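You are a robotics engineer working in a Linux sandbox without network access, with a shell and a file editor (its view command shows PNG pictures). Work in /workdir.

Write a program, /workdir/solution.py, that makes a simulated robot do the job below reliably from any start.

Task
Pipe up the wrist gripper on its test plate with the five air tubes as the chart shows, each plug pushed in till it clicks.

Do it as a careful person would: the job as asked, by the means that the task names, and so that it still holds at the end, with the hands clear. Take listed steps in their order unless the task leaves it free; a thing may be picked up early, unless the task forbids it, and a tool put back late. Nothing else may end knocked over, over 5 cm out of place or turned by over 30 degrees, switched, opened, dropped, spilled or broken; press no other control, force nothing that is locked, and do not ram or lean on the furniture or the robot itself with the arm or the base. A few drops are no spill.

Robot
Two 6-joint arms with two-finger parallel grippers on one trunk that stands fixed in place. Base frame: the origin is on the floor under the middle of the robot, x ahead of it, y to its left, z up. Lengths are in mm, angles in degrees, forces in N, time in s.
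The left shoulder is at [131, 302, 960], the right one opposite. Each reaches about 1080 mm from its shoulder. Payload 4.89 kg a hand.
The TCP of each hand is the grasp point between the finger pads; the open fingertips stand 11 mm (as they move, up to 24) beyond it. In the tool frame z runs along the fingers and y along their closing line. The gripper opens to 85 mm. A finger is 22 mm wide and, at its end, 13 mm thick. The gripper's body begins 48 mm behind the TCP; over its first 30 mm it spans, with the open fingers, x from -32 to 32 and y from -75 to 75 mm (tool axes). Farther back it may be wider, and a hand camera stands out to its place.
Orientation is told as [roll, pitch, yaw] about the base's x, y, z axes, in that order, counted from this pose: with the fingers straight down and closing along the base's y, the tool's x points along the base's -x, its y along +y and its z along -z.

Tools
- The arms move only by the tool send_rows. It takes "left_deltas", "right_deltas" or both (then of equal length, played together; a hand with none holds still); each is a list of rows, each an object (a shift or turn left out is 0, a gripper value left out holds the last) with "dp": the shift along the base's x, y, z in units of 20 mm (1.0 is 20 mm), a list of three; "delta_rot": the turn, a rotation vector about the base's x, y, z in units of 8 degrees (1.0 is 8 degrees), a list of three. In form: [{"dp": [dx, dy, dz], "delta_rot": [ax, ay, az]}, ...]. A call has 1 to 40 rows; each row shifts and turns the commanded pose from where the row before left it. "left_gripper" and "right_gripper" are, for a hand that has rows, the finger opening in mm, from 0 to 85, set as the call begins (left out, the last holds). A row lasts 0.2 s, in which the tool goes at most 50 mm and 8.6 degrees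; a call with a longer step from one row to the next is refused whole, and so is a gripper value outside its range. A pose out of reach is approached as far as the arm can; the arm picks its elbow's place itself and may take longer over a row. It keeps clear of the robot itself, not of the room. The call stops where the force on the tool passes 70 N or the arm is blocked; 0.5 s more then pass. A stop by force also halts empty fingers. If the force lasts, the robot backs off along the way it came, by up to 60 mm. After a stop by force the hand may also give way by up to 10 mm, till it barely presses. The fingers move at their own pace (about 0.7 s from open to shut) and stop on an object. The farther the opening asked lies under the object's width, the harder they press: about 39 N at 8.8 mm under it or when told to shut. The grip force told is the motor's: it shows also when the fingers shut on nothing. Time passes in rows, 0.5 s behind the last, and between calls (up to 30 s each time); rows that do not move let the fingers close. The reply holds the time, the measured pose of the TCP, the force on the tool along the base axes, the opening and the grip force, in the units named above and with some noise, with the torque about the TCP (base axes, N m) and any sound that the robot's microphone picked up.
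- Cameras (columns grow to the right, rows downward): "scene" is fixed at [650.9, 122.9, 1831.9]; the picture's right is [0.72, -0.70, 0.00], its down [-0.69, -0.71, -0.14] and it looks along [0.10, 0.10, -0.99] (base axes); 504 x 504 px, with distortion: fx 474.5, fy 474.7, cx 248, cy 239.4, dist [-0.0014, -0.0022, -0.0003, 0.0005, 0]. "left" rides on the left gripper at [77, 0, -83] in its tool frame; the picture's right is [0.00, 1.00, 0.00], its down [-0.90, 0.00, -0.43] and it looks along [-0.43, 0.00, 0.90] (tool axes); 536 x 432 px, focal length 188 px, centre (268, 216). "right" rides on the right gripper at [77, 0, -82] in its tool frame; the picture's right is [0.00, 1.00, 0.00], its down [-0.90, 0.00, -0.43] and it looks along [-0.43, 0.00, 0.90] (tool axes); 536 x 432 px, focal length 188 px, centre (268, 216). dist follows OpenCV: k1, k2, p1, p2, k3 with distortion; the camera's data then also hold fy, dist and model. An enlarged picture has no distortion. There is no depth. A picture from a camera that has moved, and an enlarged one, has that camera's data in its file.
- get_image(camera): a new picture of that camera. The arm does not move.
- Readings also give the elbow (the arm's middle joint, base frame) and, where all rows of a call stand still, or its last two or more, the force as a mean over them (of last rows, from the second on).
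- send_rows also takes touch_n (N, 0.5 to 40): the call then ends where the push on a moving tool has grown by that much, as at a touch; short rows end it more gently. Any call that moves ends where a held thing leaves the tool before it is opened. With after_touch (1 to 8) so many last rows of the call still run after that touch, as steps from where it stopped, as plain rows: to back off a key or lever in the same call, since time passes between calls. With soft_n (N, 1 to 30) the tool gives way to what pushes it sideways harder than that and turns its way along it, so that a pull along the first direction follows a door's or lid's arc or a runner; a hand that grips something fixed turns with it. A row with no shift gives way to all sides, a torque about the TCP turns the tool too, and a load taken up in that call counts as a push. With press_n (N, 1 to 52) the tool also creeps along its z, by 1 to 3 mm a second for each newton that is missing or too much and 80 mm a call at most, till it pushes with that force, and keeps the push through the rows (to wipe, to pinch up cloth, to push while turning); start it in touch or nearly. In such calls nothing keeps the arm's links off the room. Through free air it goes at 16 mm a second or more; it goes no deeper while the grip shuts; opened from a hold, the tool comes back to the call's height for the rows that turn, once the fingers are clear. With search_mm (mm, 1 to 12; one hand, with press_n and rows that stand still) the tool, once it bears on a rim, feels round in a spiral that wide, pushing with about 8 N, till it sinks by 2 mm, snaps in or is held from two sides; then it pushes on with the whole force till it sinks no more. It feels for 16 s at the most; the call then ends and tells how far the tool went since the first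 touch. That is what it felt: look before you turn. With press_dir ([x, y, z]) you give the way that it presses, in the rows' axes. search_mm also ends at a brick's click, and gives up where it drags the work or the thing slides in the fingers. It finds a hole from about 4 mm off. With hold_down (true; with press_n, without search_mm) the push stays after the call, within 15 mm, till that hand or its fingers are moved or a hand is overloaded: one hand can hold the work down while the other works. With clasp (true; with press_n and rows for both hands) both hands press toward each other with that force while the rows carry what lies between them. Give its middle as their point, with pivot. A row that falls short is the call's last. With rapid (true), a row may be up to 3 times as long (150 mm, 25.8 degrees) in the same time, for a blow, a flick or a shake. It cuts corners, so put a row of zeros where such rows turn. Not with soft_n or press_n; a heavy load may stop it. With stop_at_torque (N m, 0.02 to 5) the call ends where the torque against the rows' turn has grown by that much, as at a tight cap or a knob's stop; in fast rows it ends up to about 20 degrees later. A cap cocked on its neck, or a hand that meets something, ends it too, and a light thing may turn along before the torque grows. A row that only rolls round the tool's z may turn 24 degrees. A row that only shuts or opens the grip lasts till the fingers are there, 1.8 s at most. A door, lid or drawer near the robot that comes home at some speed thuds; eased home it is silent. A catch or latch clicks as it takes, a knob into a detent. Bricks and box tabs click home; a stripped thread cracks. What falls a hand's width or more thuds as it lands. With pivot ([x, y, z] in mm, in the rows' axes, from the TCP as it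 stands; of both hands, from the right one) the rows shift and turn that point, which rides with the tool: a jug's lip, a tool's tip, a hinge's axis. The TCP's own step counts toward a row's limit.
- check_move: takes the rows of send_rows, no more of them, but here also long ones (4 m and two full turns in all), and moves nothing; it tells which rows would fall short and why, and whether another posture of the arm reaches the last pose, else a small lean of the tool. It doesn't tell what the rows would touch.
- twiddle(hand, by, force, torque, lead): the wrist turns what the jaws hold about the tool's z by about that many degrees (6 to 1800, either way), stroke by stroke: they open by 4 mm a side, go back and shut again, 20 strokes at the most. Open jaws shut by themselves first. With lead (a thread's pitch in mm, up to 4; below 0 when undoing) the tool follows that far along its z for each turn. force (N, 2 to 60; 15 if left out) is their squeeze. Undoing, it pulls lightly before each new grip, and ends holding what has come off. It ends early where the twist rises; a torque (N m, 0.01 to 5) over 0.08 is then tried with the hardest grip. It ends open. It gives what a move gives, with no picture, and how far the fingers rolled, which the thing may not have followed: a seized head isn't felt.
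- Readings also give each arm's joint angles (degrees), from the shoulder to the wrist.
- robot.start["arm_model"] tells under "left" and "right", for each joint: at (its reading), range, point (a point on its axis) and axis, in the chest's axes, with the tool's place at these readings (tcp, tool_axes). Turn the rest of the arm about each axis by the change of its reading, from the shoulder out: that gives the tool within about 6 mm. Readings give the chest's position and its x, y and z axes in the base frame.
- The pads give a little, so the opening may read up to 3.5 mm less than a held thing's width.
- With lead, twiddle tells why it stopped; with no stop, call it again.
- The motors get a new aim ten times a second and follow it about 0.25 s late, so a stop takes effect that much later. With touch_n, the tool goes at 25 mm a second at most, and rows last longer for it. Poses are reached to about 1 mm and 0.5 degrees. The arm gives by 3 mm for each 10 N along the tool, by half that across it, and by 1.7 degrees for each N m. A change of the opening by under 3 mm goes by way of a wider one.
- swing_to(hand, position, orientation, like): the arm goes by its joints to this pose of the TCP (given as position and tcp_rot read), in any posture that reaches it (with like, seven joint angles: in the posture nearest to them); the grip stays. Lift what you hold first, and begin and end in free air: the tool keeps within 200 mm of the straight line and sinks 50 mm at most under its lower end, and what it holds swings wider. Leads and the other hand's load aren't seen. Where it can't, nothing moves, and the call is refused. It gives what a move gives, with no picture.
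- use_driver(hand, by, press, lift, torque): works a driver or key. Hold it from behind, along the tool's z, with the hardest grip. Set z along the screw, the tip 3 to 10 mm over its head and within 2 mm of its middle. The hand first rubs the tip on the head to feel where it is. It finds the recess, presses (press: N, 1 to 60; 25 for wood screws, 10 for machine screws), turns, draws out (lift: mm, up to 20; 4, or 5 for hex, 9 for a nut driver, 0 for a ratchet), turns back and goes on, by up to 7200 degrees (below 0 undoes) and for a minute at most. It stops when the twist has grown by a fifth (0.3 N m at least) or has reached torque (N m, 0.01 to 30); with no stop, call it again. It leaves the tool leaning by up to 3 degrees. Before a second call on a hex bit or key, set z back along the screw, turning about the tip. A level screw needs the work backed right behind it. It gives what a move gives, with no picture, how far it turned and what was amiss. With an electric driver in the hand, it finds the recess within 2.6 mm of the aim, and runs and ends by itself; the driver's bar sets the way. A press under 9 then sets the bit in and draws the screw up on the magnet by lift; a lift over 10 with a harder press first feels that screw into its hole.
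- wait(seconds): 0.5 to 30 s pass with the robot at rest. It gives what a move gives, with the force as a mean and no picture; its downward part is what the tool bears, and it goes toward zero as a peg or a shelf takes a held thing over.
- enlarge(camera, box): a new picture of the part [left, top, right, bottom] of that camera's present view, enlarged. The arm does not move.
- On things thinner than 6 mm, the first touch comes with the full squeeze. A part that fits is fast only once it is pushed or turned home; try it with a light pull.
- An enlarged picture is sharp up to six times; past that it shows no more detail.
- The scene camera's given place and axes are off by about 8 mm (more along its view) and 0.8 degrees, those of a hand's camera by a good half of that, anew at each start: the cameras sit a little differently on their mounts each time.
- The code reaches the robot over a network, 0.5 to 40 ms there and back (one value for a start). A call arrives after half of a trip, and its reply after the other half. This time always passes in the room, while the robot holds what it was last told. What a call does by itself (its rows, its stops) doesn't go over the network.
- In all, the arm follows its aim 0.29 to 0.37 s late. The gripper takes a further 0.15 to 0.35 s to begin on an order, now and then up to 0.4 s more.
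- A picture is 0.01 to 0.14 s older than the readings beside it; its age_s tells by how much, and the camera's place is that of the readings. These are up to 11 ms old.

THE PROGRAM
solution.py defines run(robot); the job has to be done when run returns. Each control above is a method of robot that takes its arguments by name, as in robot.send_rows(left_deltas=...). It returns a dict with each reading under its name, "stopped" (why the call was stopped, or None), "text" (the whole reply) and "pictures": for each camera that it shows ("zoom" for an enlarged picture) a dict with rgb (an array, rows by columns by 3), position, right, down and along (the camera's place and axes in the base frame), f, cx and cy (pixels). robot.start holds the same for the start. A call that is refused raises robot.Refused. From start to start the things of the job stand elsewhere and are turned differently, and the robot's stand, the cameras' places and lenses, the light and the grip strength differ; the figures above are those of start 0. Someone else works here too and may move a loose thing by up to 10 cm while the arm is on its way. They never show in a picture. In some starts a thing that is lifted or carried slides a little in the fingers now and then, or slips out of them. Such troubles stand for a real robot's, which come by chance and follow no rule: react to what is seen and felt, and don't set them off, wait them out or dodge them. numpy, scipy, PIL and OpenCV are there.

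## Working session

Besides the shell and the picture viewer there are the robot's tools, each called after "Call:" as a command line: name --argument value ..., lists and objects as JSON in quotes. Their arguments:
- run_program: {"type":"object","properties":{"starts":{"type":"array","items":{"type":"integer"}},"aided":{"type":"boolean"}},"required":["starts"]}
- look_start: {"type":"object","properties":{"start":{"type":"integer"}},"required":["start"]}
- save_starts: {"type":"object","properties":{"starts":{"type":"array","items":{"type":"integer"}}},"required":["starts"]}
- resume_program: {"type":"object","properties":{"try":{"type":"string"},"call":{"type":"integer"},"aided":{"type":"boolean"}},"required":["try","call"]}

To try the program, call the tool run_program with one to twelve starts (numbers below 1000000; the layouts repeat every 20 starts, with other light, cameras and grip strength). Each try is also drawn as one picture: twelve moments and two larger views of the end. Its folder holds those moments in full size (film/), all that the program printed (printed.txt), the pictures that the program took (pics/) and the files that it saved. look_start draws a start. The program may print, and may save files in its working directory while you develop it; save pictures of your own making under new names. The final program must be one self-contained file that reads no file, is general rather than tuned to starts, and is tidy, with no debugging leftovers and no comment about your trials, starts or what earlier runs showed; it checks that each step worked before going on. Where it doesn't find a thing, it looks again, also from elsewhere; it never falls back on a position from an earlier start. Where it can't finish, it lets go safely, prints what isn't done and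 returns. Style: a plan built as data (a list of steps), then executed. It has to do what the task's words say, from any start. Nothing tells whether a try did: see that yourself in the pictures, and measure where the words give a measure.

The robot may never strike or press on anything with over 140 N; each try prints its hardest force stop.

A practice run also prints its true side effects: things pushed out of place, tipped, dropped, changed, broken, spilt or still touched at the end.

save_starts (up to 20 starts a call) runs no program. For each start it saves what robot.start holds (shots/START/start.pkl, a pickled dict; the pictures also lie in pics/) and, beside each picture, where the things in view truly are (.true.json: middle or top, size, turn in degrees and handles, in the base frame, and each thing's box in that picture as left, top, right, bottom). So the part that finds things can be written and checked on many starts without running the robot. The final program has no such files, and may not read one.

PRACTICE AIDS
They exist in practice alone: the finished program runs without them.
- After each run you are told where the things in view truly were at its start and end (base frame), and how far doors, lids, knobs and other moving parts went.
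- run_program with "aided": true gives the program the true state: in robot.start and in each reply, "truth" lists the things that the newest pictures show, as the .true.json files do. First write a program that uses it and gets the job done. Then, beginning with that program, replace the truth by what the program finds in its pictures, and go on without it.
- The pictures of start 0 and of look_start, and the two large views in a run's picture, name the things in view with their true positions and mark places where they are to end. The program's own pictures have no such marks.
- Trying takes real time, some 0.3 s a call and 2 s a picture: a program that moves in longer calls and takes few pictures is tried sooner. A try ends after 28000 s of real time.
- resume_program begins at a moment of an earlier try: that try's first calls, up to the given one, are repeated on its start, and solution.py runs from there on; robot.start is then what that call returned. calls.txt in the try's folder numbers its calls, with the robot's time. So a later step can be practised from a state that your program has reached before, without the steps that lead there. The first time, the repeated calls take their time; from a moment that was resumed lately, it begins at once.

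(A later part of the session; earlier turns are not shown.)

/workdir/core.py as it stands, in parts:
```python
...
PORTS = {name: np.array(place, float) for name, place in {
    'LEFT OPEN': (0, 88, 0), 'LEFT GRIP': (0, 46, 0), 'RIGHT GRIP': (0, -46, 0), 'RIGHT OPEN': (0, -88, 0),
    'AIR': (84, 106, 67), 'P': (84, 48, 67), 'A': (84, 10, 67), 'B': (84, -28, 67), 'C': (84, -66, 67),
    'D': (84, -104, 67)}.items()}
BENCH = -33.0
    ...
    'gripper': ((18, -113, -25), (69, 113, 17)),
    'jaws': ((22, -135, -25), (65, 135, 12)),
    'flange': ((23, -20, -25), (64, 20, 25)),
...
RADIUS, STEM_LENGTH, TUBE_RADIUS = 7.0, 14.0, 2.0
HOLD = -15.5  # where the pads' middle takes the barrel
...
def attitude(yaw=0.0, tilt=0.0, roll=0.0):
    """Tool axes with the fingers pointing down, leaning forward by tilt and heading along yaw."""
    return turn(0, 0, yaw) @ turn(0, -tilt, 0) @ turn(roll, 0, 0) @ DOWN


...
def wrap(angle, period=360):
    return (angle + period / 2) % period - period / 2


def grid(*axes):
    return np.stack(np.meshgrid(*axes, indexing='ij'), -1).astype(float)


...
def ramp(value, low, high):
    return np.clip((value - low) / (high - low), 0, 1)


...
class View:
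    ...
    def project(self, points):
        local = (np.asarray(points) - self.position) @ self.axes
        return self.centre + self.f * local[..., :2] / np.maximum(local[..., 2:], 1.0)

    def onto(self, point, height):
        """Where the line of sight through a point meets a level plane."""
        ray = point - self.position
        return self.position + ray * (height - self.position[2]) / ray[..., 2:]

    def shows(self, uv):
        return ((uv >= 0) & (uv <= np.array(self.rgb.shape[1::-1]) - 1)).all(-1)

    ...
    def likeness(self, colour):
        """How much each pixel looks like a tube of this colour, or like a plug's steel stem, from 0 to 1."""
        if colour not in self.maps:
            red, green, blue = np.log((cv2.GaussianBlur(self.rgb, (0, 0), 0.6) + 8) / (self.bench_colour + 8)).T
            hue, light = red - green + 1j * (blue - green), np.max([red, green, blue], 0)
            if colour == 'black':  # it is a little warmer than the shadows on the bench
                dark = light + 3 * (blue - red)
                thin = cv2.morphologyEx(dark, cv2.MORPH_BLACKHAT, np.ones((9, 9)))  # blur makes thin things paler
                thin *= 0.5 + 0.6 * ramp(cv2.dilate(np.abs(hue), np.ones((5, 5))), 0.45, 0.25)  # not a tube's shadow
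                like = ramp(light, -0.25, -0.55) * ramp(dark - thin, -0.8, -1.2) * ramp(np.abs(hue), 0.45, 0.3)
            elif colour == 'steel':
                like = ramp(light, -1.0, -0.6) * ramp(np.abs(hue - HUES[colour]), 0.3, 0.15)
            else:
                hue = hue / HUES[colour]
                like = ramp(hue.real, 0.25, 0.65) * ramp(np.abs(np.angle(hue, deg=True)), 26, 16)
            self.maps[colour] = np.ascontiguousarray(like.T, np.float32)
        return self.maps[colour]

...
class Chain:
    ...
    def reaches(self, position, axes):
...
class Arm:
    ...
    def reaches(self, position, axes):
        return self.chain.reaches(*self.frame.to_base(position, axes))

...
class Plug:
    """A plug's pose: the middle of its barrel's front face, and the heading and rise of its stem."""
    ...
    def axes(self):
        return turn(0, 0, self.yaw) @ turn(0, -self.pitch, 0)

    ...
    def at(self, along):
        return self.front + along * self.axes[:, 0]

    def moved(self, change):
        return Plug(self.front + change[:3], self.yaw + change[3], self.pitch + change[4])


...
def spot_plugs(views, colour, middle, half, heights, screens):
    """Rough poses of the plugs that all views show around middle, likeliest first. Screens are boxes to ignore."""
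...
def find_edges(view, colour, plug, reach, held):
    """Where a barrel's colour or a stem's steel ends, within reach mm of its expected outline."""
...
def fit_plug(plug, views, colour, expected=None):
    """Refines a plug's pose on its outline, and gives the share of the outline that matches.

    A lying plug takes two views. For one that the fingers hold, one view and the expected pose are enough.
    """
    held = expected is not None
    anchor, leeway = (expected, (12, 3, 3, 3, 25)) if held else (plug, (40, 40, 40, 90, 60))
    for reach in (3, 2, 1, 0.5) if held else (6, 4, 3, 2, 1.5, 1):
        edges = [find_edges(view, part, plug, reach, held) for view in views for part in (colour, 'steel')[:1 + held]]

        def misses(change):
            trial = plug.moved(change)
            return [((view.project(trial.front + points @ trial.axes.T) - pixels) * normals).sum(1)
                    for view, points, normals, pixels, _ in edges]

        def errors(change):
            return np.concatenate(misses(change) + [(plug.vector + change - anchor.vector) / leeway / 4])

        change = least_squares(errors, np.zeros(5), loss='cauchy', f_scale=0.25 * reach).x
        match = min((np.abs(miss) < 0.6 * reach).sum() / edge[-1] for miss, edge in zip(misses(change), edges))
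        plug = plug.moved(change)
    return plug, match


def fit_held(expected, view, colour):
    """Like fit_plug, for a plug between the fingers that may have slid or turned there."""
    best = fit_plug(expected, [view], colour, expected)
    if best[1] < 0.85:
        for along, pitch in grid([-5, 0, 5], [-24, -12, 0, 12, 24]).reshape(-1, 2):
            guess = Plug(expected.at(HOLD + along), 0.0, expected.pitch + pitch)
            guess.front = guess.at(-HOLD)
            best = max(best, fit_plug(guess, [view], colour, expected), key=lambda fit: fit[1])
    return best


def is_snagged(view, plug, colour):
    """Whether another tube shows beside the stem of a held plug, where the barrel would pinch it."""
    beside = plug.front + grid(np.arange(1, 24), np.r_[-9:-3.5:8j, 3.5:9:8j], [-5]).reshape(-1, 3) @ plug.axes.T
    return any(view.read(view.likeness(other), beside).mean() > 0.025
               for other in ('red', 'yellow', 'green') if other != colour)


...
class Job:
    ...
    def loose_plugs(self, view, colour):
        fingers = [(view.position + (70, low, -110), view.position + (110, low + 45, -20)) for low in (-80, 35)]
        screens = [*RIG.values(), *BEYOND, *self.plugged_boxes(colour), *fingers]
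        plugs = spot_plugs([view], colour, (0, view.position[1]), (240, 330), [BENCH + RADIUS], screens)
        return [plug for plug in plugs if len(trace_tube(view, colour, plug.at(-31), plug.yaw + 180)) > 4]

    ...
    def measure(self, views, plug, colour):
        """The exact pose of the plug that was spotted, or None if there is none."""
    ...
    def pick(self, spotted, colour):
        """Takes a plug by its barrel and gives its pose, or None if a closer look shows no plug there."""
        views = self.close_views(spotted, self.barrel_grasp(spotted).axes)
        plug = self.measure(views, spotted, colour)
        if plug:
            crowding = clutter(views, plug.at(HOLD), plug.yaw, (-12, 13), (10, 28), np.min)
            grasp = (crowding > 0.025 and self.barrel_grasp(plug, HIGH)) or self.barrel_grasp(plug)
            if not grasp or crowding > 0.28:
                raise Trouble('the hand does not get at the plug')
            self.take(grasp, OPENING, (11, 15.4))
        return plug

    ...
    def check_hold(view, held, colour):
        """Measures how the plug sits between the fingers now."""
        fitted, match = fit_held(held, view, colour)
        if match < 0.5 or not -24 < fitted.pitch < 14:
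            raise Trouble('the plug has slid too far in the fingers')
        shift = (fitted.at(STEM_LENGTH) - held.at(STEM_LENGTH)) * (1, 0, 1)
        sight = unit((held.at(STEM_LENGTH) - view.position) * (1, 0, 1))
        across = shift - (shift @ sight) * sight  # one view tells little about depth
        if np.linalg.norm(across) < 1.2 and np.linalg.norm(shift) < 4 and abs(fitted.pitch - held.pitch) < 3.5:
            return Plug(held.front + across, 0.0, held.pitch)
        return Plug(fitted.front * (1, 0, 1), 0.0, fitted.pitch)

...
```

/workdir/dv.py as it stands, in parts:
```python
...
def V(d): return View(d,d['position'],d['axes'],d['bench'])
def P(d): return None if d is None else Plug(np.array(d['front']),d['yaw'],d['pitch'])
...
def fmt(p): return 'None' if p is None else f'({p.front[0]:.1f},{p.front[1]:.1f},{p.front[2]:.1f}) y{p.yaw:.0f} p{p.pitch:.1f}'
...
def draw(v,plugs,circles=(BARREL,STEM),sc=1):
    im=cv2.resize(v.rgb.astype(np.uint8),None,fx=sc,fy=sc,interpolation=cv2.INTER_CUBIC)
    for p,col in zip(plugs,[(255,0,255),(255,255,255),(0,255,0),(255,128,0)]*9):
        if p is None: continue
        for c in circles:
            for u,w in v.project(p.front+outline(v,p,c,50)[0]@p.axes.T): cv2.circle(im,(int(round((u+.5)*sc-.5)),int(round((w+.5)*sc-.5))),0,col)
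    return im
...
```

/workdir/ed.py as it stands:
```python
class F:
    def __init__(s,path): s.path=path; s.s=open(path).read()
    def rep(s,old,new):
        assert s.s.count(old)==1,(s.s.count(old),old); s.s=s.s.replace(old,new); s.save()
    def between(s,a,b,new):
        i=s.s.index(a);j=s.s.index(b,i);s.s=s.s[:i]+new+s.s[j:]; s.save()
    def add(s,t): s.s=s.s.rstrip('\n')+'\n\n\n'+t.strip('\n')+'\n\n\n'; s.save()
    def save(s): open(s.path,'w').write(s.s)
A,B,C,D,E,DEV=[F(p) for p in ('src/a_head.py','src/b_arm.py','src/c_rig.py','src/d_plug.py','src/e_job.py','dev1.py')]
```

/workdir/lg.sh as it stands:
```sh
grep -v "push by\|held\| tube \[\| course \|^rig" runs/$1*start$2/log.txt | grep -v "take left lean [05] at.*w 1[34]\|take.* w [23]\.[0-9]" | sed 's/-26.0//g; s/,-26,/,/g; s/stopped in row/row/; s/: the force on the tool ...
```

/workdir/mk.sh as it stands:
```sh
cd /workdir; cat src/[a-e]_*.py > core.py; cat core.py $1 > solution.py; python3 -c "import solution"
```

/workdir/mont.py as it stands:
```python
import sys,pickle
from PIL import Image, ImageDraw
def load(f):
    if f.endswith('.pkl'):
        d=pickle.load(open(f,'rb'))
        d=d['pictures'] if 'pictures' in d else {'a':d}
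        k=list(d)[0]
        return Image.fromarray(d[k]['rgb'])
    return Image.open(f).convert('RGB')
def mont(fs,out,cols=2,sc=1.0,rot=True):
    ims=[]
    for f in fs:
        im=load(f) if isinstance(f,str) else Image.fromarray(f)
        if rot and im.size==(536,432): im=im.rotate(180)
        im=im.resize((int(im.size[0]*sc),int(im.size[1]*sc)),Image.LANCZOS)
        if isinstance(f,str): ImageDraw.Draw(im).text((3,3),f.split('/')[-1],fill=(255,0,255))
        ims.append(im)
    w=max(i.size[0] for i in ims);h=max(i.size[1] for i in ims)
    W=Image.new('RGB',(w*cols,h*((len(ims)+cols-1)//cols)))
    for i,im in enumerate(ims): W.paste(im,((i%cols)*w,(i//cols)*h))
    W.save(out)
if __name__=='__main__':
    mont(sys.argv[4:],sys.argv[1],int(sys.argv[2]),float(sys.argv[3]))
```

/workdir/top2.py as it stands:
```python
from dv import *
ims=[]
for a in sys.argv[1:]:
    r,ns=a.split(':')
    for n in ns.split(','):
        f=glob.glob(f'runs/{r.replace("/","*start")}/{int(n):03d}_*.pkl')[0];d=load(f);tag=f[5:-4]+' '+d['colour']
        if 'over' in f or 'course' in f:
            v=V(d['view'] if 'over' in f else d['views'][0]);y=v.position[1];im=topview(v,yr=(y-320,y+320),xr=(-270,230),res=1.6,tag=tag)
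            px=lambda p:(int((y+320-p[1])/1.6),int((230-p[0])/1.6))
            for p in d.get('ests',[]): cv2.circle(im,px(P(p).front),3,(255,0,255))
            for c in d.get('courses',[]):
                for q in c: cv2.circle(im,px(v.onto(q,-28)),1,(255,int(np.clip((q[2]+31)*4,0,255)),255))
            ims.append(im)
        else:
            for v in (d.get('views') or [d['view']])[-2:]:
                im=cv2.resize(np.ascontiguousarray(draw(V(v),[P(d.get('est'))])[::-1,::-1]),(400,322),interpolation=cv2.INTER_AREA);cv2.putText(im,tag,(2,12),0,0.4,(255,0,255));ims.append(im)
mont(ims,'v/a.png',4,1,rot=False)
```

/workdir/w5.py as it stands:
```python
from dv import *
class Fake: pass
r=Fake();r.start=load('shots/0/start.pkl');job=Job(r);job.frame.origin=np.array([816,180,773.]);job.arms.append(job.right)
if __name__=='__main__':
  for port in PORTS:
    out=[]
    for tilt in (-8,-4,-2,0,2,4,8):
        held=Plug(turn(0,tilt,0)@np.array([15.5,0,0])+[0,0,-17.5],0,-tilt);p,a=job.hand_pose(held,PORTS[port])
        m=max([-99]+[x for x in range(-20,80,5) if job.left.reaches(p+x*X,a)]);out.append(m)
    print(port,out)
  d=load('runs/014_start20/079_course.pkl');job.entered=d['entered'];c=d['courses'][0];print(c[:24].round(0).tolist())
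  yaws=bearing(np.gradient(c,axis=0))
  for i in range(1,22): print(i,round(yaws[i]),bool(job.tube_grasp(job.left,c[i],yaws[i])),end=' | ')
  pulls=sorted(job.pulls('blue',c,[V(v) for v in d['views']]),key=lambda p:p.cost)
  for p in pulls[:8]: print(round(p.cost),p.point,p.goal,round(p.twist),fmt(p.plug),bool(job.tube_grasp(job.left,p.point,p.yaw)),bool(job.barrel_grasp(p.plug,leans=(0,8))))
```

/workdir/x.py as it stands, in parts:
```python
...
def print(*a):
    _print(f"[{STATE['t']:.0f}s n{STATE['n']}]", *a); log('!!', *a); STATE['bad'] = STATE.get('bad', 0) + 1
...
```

View /workdir/v/a.png

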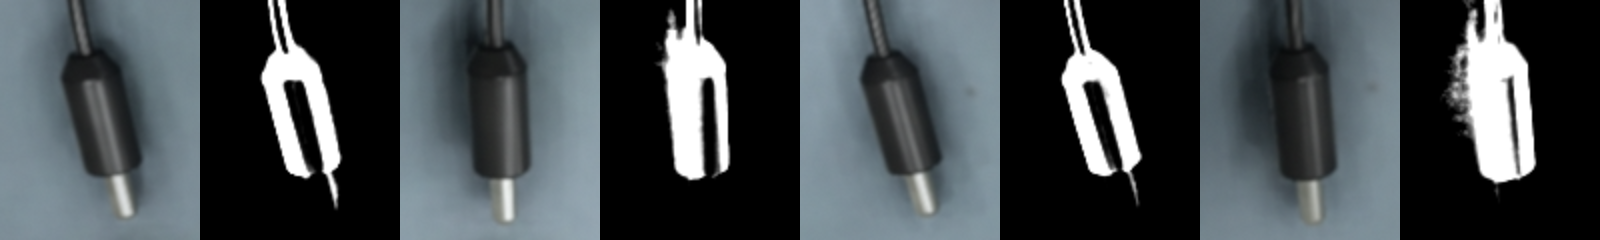

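```bash
cd /workdir; cat > reg.py <<'E'
from w5 import *
from multiprocessing import Pool
import collections
def close(f):
    d=load(f)
    if d['colour']!='black' or d['true'] is None: return None
    job.entered=d['entered'];views=[V(v) for v in d['views']];plug=P(d['plug']);tr=P(d['true'])
    est=job.measure(views,plug,'black');real=np.linalg.norm((tr.at(-13)-plug.at(-13))[:2])<25
    if est is None: return f,real,None
    return f,real,(float(np.linalg.norm((est.at(-13)-tr.at(-13))[:2])),float(est.at(-13)[2]-tr.at(-13)[2]),float(wrap(est.yaw-tr.yaw,180)))
def over(f):
    d=load(f)
    if d['colour']!='black': return None
    job.entered=d['entered'];v=V(d['view']);est=job.loose_plugs(v,'black')
    tr=[P(p) for p in d['truth']['black']];tr=[p for p in tr if all(np.linalg.norm(p.front-PORTS[k])>20 for k in job.entered) and v.shows(v.project(p.front))]
    hit=[max([e.score for e in est if np.linalg.norm((e.at(-13)-v.onto(t.at(-13),-26))[:2])<14],default=0) for t in tr]
    false=[e.score for e in est if all(np.linalg.norm((e.at(-13)-v.onto(t.at(-13),-26))[:2])>=14 for t in tr)]
    return f,hit,false
if __name__=='__main__':
    with Pool(8) as p:
        r=[x for x in p.map(close,sorted(glob.glob('runs/0[12]*/*_close.pkl'))) if x]
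        o=[x for x in p.map(over,sorted(glob.glob('runs/02*/*_over.pkl'))) if x]
    print('close',len(r),'real missed',[x[0][5:] for x in r if x[1] and x[2] is None])
    e=np.array([x[2] for x in r if x[2]]);print('err pct',np.percentile(np.abs(e),[50,90,99],axis=0).round(2).tolist(),[ (x[0][5:],np.round(x[2],1).tolist()) for x in r if x[2] and (x[2][0]>3 or abs(x[2][1])>4)])
    h=np.concatenate([x[1] for x in o]);fl=np.concatenate([x[2] for x in o])
    print('over',len(o),'true',len(h),'missed',(h==0).sum(),'<0.8',(h<.8).sum(),'<.9',(h<.9).sum(),'false',len(fl),(fl>.8).sum(),(fl>.9).sum())
E
nproc; sh mk.sh; time OMP_NUM_THREADS=1 python3 reg.py
python3 - <<'E'
from ed import *
A.rep("""ramp(np.abs(hue), 0.45, 0.3)
            elif""","""ramp(np.abs(hue), 0.45, 0.3)
                gloss = ramp(blue - red, -0.06, -0.12) * ramp(np.abs(hue), 0.45, 0.3)  # a streak along the barrel
                like = np.maximum(like, gloss * cv2.morphologyEx(like, cv2.MORPH_CLOSE, np.ones((13, 13))))
            elif""")
E
sh mk.sh; time OMP_NUM_THREADS=1 python3 reg.py
```

```text
2multiprocessing.pool.RemoteTraceback: 
"""
Traceback (most recent call last):
  File "/workdir/reg.py", line 6, in close
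    if d['colour']!='black' or d['true'] is None: return None
                               ~^^^^^^^^
KeyError: 'true'
"""

The above exception was the direct cause of the following exception:

Traceback (most recent call last):
  File "/workdir/reg.py", line 21, in <module>
    r=[x for x in p.map(close,sorted(glob.glob('runs/0[12]*/*_close.pkl'))) if x]
                  ~~~~~^^^^^^^^^^^^^^^^^^^^^^^^^^^^^^^^^^^^^^^^^^^^^^^^^^^^
KeyError: 'true'

real	0m39.975s
user	0m22.876s
sys	0m48.059s
multiprocessing.pool.RemoteTraceback: 
"""
Traceback (most recent call last):
  File "/workdir/reg.py", line 6, in close
    if d['colour']!='black' or d['true'] is None: return None
                               ~^^^^^^^^
KeyError: 'true'
"""

The above exception was the direct cause of the following exception:

Traceback (most recent call last):
  File "/workdir/reg.py", line 21, in <module>
    r=[x for x in p.map(close,sorted(glob.glob('runs/0[12]*/*_close.pkl'))) if x]
                  ~~~~~^^^^^^^^^^^^^^^^^^^^^^^^^^^^^^^^^^^^^^^^^^^^^^^^^^^^
KeyError: 'true'

real	0m20.220s
user	0m25.211s
sys	0m8.883s
```

```bash
cd /workdir; sed -i "s/d\['true'\] is None/d.get('true') is None or 'entered' not in d/; s/Pool(8)/Pool(2)/; s#runs/0\[12\]\*/\*_close#runs/0[12]*/*_close#" reg.py; ls runs/02*/*_over.pkl | wc -l; time OMP_NUM_THREADS=1 python3 reg.py; cp core.py /tmp/core_new.py; grep -v "gloss" /tmp/core_new.py > core.py; time OMP_NUM_THREADS=1 python3 reg.py; cp /tmp/core_new.py core.py
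```

```text
464
close 77 real missed []
err pct [[0.41, 0.11, 0.59], [0.85, 0.24, 1.34], [28.71, 2.23, 5.97]] [('014_start23/053_close.pkl', [103.8, 7.1, 17.3])]
over 68 true 101 missed 6 <0.8 6 <.9 11 false 1 1 0
close 77 real missed ['025_start40/060_close.pkl', '025_start40/065_close.pkl']
err pct [[0.39, 0.11, 0.57], [0.81, 0.24, 1.26], [0.93, 0.44, 1.72]] []
over 68 true 101 missed 6 <0.8 10 <.9 19 false 1 1 0
real	0m26.172s
user	0m30.867s
sys	0m13.194s

real	0m19.010s
user	0m32.493s
sys	0m2.534s
```

```bash
cd /workdir; python3 - <<'E'
from w5 import *
d=load('runs/014_start23/053_close.pkl');job.entered=d['entered'];views=[V(v) for v in d['views']];plug=P(d['plug'])
e=job.measure(views,plug,'black');print(fmt(e),fmt(plug),[fmt(P(p)) for p in d['truth']['black']],d['entered'])
print(fit_plug(e,views,'black')[1],[(fmt(g),g.score) for g in spot_plugs(views,'black',plug.at(HOLD)[:2],(55,55),BENCH+RADIUS+np.arange(0,43,6),[])])
ims=[np.ascontiguousarray(draw(v,[e])[::-1,::-1]) for v in views]+[(np.dstack([views[1].likeness('black')]*3)*255).astype(np.uint8)[::-1,::-1].copy()]
mont(ims,'v/a.png',3,0.8,rot=False)
E
cat > reg2.py <<'E'
from dv import *
import core
from multiprocessing import Pool
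def one(f):
    d=load(f)
    if d.get('true') is None or not d.get('local'): return None
    v=V(d['view']);h=P(d['held']);t=P(d['true']);c=d['colour']
    p,m=fit_plug(h,[v],c,h)
    ms=[]
    for part in (c,'steel'):
        e=find_edges(v,part,p,0.5,True);ms.append((np.abs(((v.project(p.front+e[1]@p.axes.T)-e[3])*e[2]).sum(1))<0.3).sum()/e[-1])
    q,m2=fit_held(h,v,c)
    return f[5:-9],c,round(m,2),np.round(ms,2).tolist(),round(m2,2),(p.at(14)-t.at(14)).round(1).tolist(),(q.at(14)-t.at(14)).round(1).tolist(),round(p.pitch-t.pitch,1),round(q.pitch-t.pitch,1),round(t.pitch-h.pitch,1)
with Pool(2) as p: r=[x for x in p.map(one,sorted(glob.glob('runs/02*/*_held.pkl'))) if x]
print(len(r))
for x in r:
    if x[2]<0.7 or abs(x[-1])>6: print(*x)
E
OMP_NUM_THREADS=1 python3 reg2.py
```

```text
(-19.8,-241.2,-12.4) y-202 p20.3 (-16.5,-249.7,-26.0) y90 p0.0 ['(0.4,88.1,0.1) y-0 p0.0', '(69.9,-177.0,-26.4) y-39 p-11.0'] {'RIGHT OPEN': 'yellow', 'RIGHT GRIP': 'red', 'LEFT OPEN': 'black', 'LEFT GRIP': 'green', 'C': 'green', 'A': 'red', 'AIR': 'blue', 'P': 'blue'}
0.5857142857142857 [('(-37.5,-271.2,-8.0) y105 p0.0', np.float32(0.93296283)), ('(-42.0,-257.7,16.0) y105 p0.0', np.float32(0.9144129)), ('(24.0,-238.2,-20.0) y105 p0.0', np.float32(0.913468)), ('(-23.5,-251.2,-26.0) y-180 p0.0', np.float32(0.9107285)), ('(-31.0,-240.7,-2.0) y-180 p0.0', np.float32(0.8836342)), ('(-16.8,-319.9,-14.0) y-60 p0.0', np.float32(0.8819903)), ('(41.0,-239.2,4.0) y0 p0.0', np.float32(0.8778218)), ('(-33.0,-281.7,-26.0) y105 p0.0', np.float32(0.8458534)), ('(19.7,-228.0,16.0) y30 p0.0', np.float32(0.7153822))]
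241
020_start24/040 blue 0.64 [0.86, 0.64] 0.64 [-1.0, 0.0, 0.4] [-1.0, 0.0, 0.4] -1.9 -1.9 -0.2
020_start30/050 green 0.46 [0.81, 0.5] 0.5 [1.2, 0.1, 0.3] [1.1, 0.1, 0.4] 3.5 3.4 -0.1
020_start30/065 blue 0.68 [0.82, 0.57] 0.71 [-1.1, -0.2, 0.8] [-0.5, 1.5, 0.7] -0.5 1.0 -5.4
020_start33/046 green 0.55 [0.75, 0.55] 0.55 [-0.0, -0.0, 0.1] [-0.0, -0.0, 0.1] -0.5 -0.5 1.1
020_start35/036 red 0.64 [0.68, 0.68] 0.75 [-0.7, -1.3, 0.2] [-0.4, -0.3, 0.1] -1.5 -1.0 -0.0
020_start37/009 yellow 0.62 [0.89, 0.68] 0.83 [-0.7, 0.5, 1.3] [-0.6, 0.5, 1.2] -0.7 -0.5 -0.1
025_start25/060 blue 0.59 [0.79, 0.59] 0.71 [-0.8, -0.6, -0.4] [-0.5, 0.5, -0.5] -1.2 -0.0 -4.3
025_start27/048 blue 0.69 [0.89, 0.62] 0.69 [-1.3, -0.3, 1.1] [-1.3, -0.3, 1.1] -1.0 -1.0 -2.5
025_start37/037 blue 0.68 [0.71, 0.61] 0.89 [-0.6, 1.3, -0.6] [-0.9, 0.2, -0.5] -0.3 -1.1 -0.2
025_start38/046 blue 0.64 [0.86, 0.64] 0.75 [-0.8, 0.7, 0.6] [-0.9, 0.7, 0.7] -0.9 -0.9 -1.2
025_start39/043 blue 0.41 [0.86, 0.41] 0.59 [-0.7, -0.3, 0.0] [-0.4, -1.5, -0.1] -1.4 -0.9 -6.1
025_start40/042 green 0.89 [0.85, 1.0] 0.89 [0.9, -0.0, -0.6] [0.9, -0.0, -0.6] -0.3 -0.3 8.9
025_start43/050 blue 0.66 [0.82, 0.66] 0.66 [-1.6, 0.0, 0.4] [-1.6, 0.0, 0.4] -1.8 -1.8 -3.9
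025_start44/010 yellow 0.4 [0.4, 0.93] 0.68 [4.0, 1.4, -4.8] [0.4, 1.5, -0.7] -13.7 -1.5 42.7
025_start44/018 red 0.69 [0.86, 0.66] 0.69 [-0.9, 0.4, 0.3] [-0.9, 0.4, 0.3] -1.1 -1.1 -0.0
025_start44/033 green 0.62 [0.89, 0.59] 0.62 [-1.5, -0.2, 0.1] [-1.5, -0.2, 0.1] -1.0 -1.0 -0.0
025_start47/046 blue 0.39 [0.79, 0.39] 0.61 [-1.2, -0.1, 0.0] [-36.1, -1.1, 38.0] -1.9 88.0 -1.2
025_start48/026 yellow 0.68 [0.85, 0.69] 0.71 [-0.4, 0.3, 0.1] [-0.4, 0.3, 0.0] -1.1 -1.1 -0.1
025_start48/056 blue 0.59 [0.85, 0.62] 0.71 [2.0, -0.3, 0.4] [2.7, 1.1, -0.6] 4.1 3.3 -1.8
```

View /workdir/v/a.png

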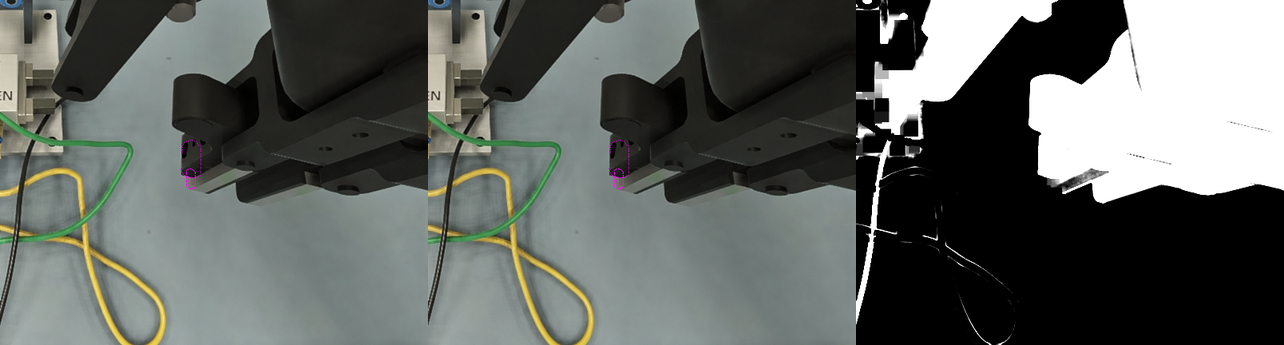

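```bash
cd /workdir; cp -r src src_v4; python3 - <<'E'
from ed import *
D.rep("""        match = min((np.abs(miss) < 0.6 * reach).sum() / edge[-1] for miss, edge in zip(misses(change), edges))
        plug = plug.moved(change)
    return plug, match
""","""        matches = [(np.abs(miss) < 0.6 * reach).sum() / edge[-1] for miss, edge in zip(misses(change), edges)]
        plug = plug.moved(change)
    return plug, np.mean(matches) if held else min(matches)
""")
D.between("    best = fit_plug(expected, [view], colour, expected)\n","def is_snagged","""    fits = [fit_plug(expected, [view], colour, expected)]
    if fits[0][1] < 0.87:
        for along, pitch in grid([-5, 0, 5], [-24, -12, 0, 12, 24]).reshape(-1, 2):
            guess = Plug(expected.at(HOLD + along), 0.0, expected.pitch + pitch)
            guess.front = guess.at(-HOLD)
            fits.append(fit_plug(guess, [view], colour, expected))
    return max(fits, key=lambda fit: fit[1] - 0.002 * abs(fit[0].pitch - expected.pitch) - 0.01 * abs(fit[0].yaw))


""")
E.rep("if match < 0.5 or not -24","if match < 0.55 or not -24")
A.rep("'jaws': ((22, -135, -25), (65, 135, 12))","'jaws': ((22, -139, -25), (65, 139, 12))")
E.rep("crowding > 0.28","crowding > 0.225")
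E
sh mk.sh; OMP_NUM_THREADS=1 python3 reg2.py; python3 - <<'E'
from w5 import *
for z in (135,190,230):
  for y in (150,250,350,450):
    print(z,y,[max([-999]+[x for x in range(-100,260,10) if job.left.reaches(np.array([x,y,z]),attitude(yaw,t))]) for yaw,t in ((0,0),(60,0),(-60,0),(0,7))])
E
```

```text
241
020_start30/050 green 0.64 [0.81, 0.5] 0.65 [1.2, 0.1, 0.3] [1.1, 0.1, 0.4] 3.5 3.4 -0.1
020_start33/046 green 0.67 [0.75, 0.55] 0.67 [-0.0, -0.0, 0.1] [-0.2, 0.0, 0.2] -0.5 -0.6 1.1
020_start35/036 red 0.67 [0.68, 0.68] 0.79 [-0.7, -1.3, 0.2] [-0.2, -0.3, -0.1] -1.5 -1.0 -0.0
025_start39/043 blue 0.64 [0.86, 0.41] 0.66 [-0.7, -0.3, 0.0] [-0.6, 0.5, 0.1] -1.4 -1.1 -6.1
025_start40/042 green 0.94 [0.85, 1.0] 0.94 [0.9, -0.0, -0.6] [0.9, -0.0, -0.6] -0.3 -0.3 8.9
025_start44/010 yellow 0.65 [0.4, 0.93] 0.78 [4.0, 1.4, -4.8] [0.4, 1.5, -0.8] -13.7 -1.6 42.7
025_start47/046 blue 0.62 [0.79, 0.39] 0.64 [-1.2, -0.1, 0.0] [-0.6, -0.7, -0.2] -1.9 -0.8 -1.2
135 150 [130, 130, 130, 160]
135 250 [140, 140, 140, 170]
135 350 [130, 130, 130, 160]
135 450 [110, 110, 110, 140]
190 150 [120, 120, 120, 150]
190 250 [120, 120, 120, 150]
190 350 [110, 120, 110, 150]
190 450 [100, 100, 100, 130]
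230 150 [100, 100, 100, 140]
230 250 [110, 110, 110, 140]
230 350 [100, 100, 100, 130]
230 450 [80, 80, 80, 120]
```

```bash
cd /workdir; sh lg.sh 025 40 170 | sed -n 18,100p; grep -h "REACH" runs/025*/log.txt | cut -c1-120
```

```text
 17 over (-6,-278,y15,s1.18) (1,-215,y15,s1.14) | true (-1,-214,y16) (-9,-277,y16)
 18 close (-0.9,-214.6,) y17 p0.0 | true (-0.8,-214.3,) y16 p0.0 crowd 0.000
green C t 298.2 call 202
 20 over (10,-275,y-45,s1.20) | true (9,-273,y-43)
 covering ['black']
 pull 710 green left cost 99 [ -38.9 -225.4 -31. ] -> [ -23.4 -134.9] twist -30 plug (25,-211,y-46)
 take left lean 0 at [ -39.6 -226.1 -8.9] err [ 0.2 -0.2 0.2] w 4.2 slack 1.5
 24 over (26,-173,y-45,s1.05) | true (27,-171,y-40)
 covering ['black']
 pull 1183 black left cost 139 [ -94.4 -159.5 -31. ] -> [-169.1 -259.4] twist 40 plug (-11,-298,y-16)
 28 over (-9,-206,y-15,s1.17) | true (-11,-204,y-12)
 covering ['black']
 pull 1571 black left cost 140 [-177.5 -138.7 -31. ] -> [-173.7 -309. ] twist -24 plug (36,-257,y17)
 32 over (-65,-301,y-60,s1.14) | true (-63,-302,y-58)
 covering ['black']
 pull 1296 black right cost 132 [ -70.8 -334.9 -31. ] -> [ 92.8 -300.7] twist 48 plug (77,-194,y43)
!! REACH right [np.float64(92.79106583175523), np.float64(-300.72487397865393), 230.0] [ 90.8 -301.5 160.3]
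 36 over (-56,-295,y-60,s1.02) | true (-54,-295,y-54)
 covering ['black']
 pull 1021 green left cost 121 [-144.5 -138.5 -31. ] -> [-176.7 -60.1] twist -50 plug (-109,-231,y-44)
 40 over (-85,-208,y-45,s1.01) | true (-85,-208,y-42)
 41 close (-84.2,-207.4,) y-42 p0.0 | true (-84.5,-207.6,) y-42 p0.0 crowd 0.035
!! The green tube to C: the plug has turned too far in the fingers.
green C t 519.1 call 326
 43 over (-47,-214,y-45,s1.06) | true (-50,-212,y-49)
 LANE ['black']
 pull 106 black left cost 785 [ -25.8 -243.5 -31. ] -> [ -69.3 -327.1] twist -13 plug (-129,-46,y91)
!! REACH left [np.float64(-69.31913316562922), np.float64(-327.1489230195188), 230.0] [ -74.3 -326.6 202.4]
 46 over (-47,-214,y-45,s1.03) | true (-50,-212,y-48)
 LANE ['black']
 pull 522 black left cost 232 [-117.1 -207.7 -31. ] -> [ -40.8 -295. ] twist -39 plug (107,-254,y36)
!! REACH left [ -40.8 -295. 8.2] [ -84.3 -246.7 4.9]
 49 over (-45,-213,y-30,s1.11) | true (-48,-210,y-29)
 LANE ['black']
 pull 144 black left cost 322 [ -78.7 -256.9 -31. ] -> [-170.5 -298. ] twist -5 plug (120,-241,y26)
 52 over (-57,-217,y-15,s1.01) | true (-60,-217,y-21)
 covering ['black']
 pull 1417 black left cost 212 [-147.1 -225. -27. ] -> [ -39.1 -262.4] twist -8 plug (71,-237,y34)
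 56 over (-56,-217,y-15,s1.00) | true (-60,-217,y-22)
 57 close (-60.6,-217.9,) y-22 p0.0 | true (-60.1,-217.3,) y-22 p0.0 crowd 0.000
black LEFT OPEN t 689.9 call 427
 59 over (59,-250,y45,s1.03) (-13,-177,y60,s0.78) | true (-11,-171,y62) (63,-247,y46)
 60 close None | true (-10.6,-171.4,) y62 p0.0 
 61 over (59,-249,y45,s1.02) (-13,-177,y60,s0.70) | true (-11,-171,y62) (63,-247,y46)
 pull 716 black left cost 25 [ -87.5 -303.4 -29. ] -> [-166. -299.2] twist -36 plug (13,-277,y32)
 64 over (-8,-297,y15,s1.04) (-42,-216,y30,s0.84) | true (-38,-212,y34) (-11,-297,y20)
 65 close None | true (-37.8,-211.9,) y34 p0.0 
 66 over (-42,-216,y30,s0.70) (-15,-300,y15,s0.67) | true (-38,-212,y34) (-11,-297,y20)
 67 over | true (-38,-212,y34) (-11,-297,y20)
 68 close (-11.1,-297.2,) y18 p0.0 | true (-11.2,-296.8,) y20 p0.0 crowd 0.000
black D t 782.7 call 489
 70 over (3,-186,y-30,s0.99) | true (-12,-179,y143)
 71 close (1.5,-188.0,) y-36 p0.0 | true (1.0,-188.3,) y-37 p0.0 crowd 0.000
blue AIR t 822.2 call 519
 73 over (16,329,y0,s1.05) (15,368,y0,s1.05) | true (11,369,y6) (15,331,y6)
 74 close (14.2,331.0,-24.2) y6 p1.0 | true (15.1,331.3,) y6 p0.0 crowd 0.000
blue P t 864.3 call 549
 76 over (22,226,y60,s1.11) | true (23,224,y57)
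 77 close (24.1,224.6,) y55 p0.0 | true (23.1,224.1,-26.3) y57 p-2.0 crowd 0.000
 79 gaps {'LEFT OPEN': -0.1, 'LEFT GRIP': -0.3, 'RIGHT GRIP': -0.0, 'RIGHT OPEN': 0.2}
 80 gaps {'AIR': -0.4, 'P': -1.2, 'A': 0.1, 'B': 0.6, 'C': 0.2, 'D': None}
!! REACH right [np.float64(92.79106583175523), np.float64(-300.72487397865393), 230.0] [  90.8 -301.5  160.3]
!! REACH left [np.float64(-69.31913316562922), np.float64(-327.1489230195188), 230.0] [ -74.3 -326.6  202.4]
!! REACH left [ -40.8 -295.     8.2] [ -84.3 -246.7    4.9]
```

```bash
cd /workdir; python3 top2.py 025/40:17,20,24,28,32,36,40,43,46,49,52,56; grep -n -i "reach" runs/025_start40/calls.txt | cut -c1-600 | head; grep "Pull\|46 over" -A4 runs/025_start40/log.txt | cut -c1-200
```

```text
   46 over (-47,-214,-26,y-45,s1.03) | true (-50,-212,-26,y-48)
      LANE ['black']
   47 course black 64 -21
      pull 522 black left cost 232 [-117.1 -207.7  -31. ] -> [ -40.8 -295. ] twist -39 plug (107,-254,-26,y36)
   48 tube [-117.1 -207.7  -31. ] 90 (array([-117.6, -207.7,  -31. ]), np.float64(86.0))
```

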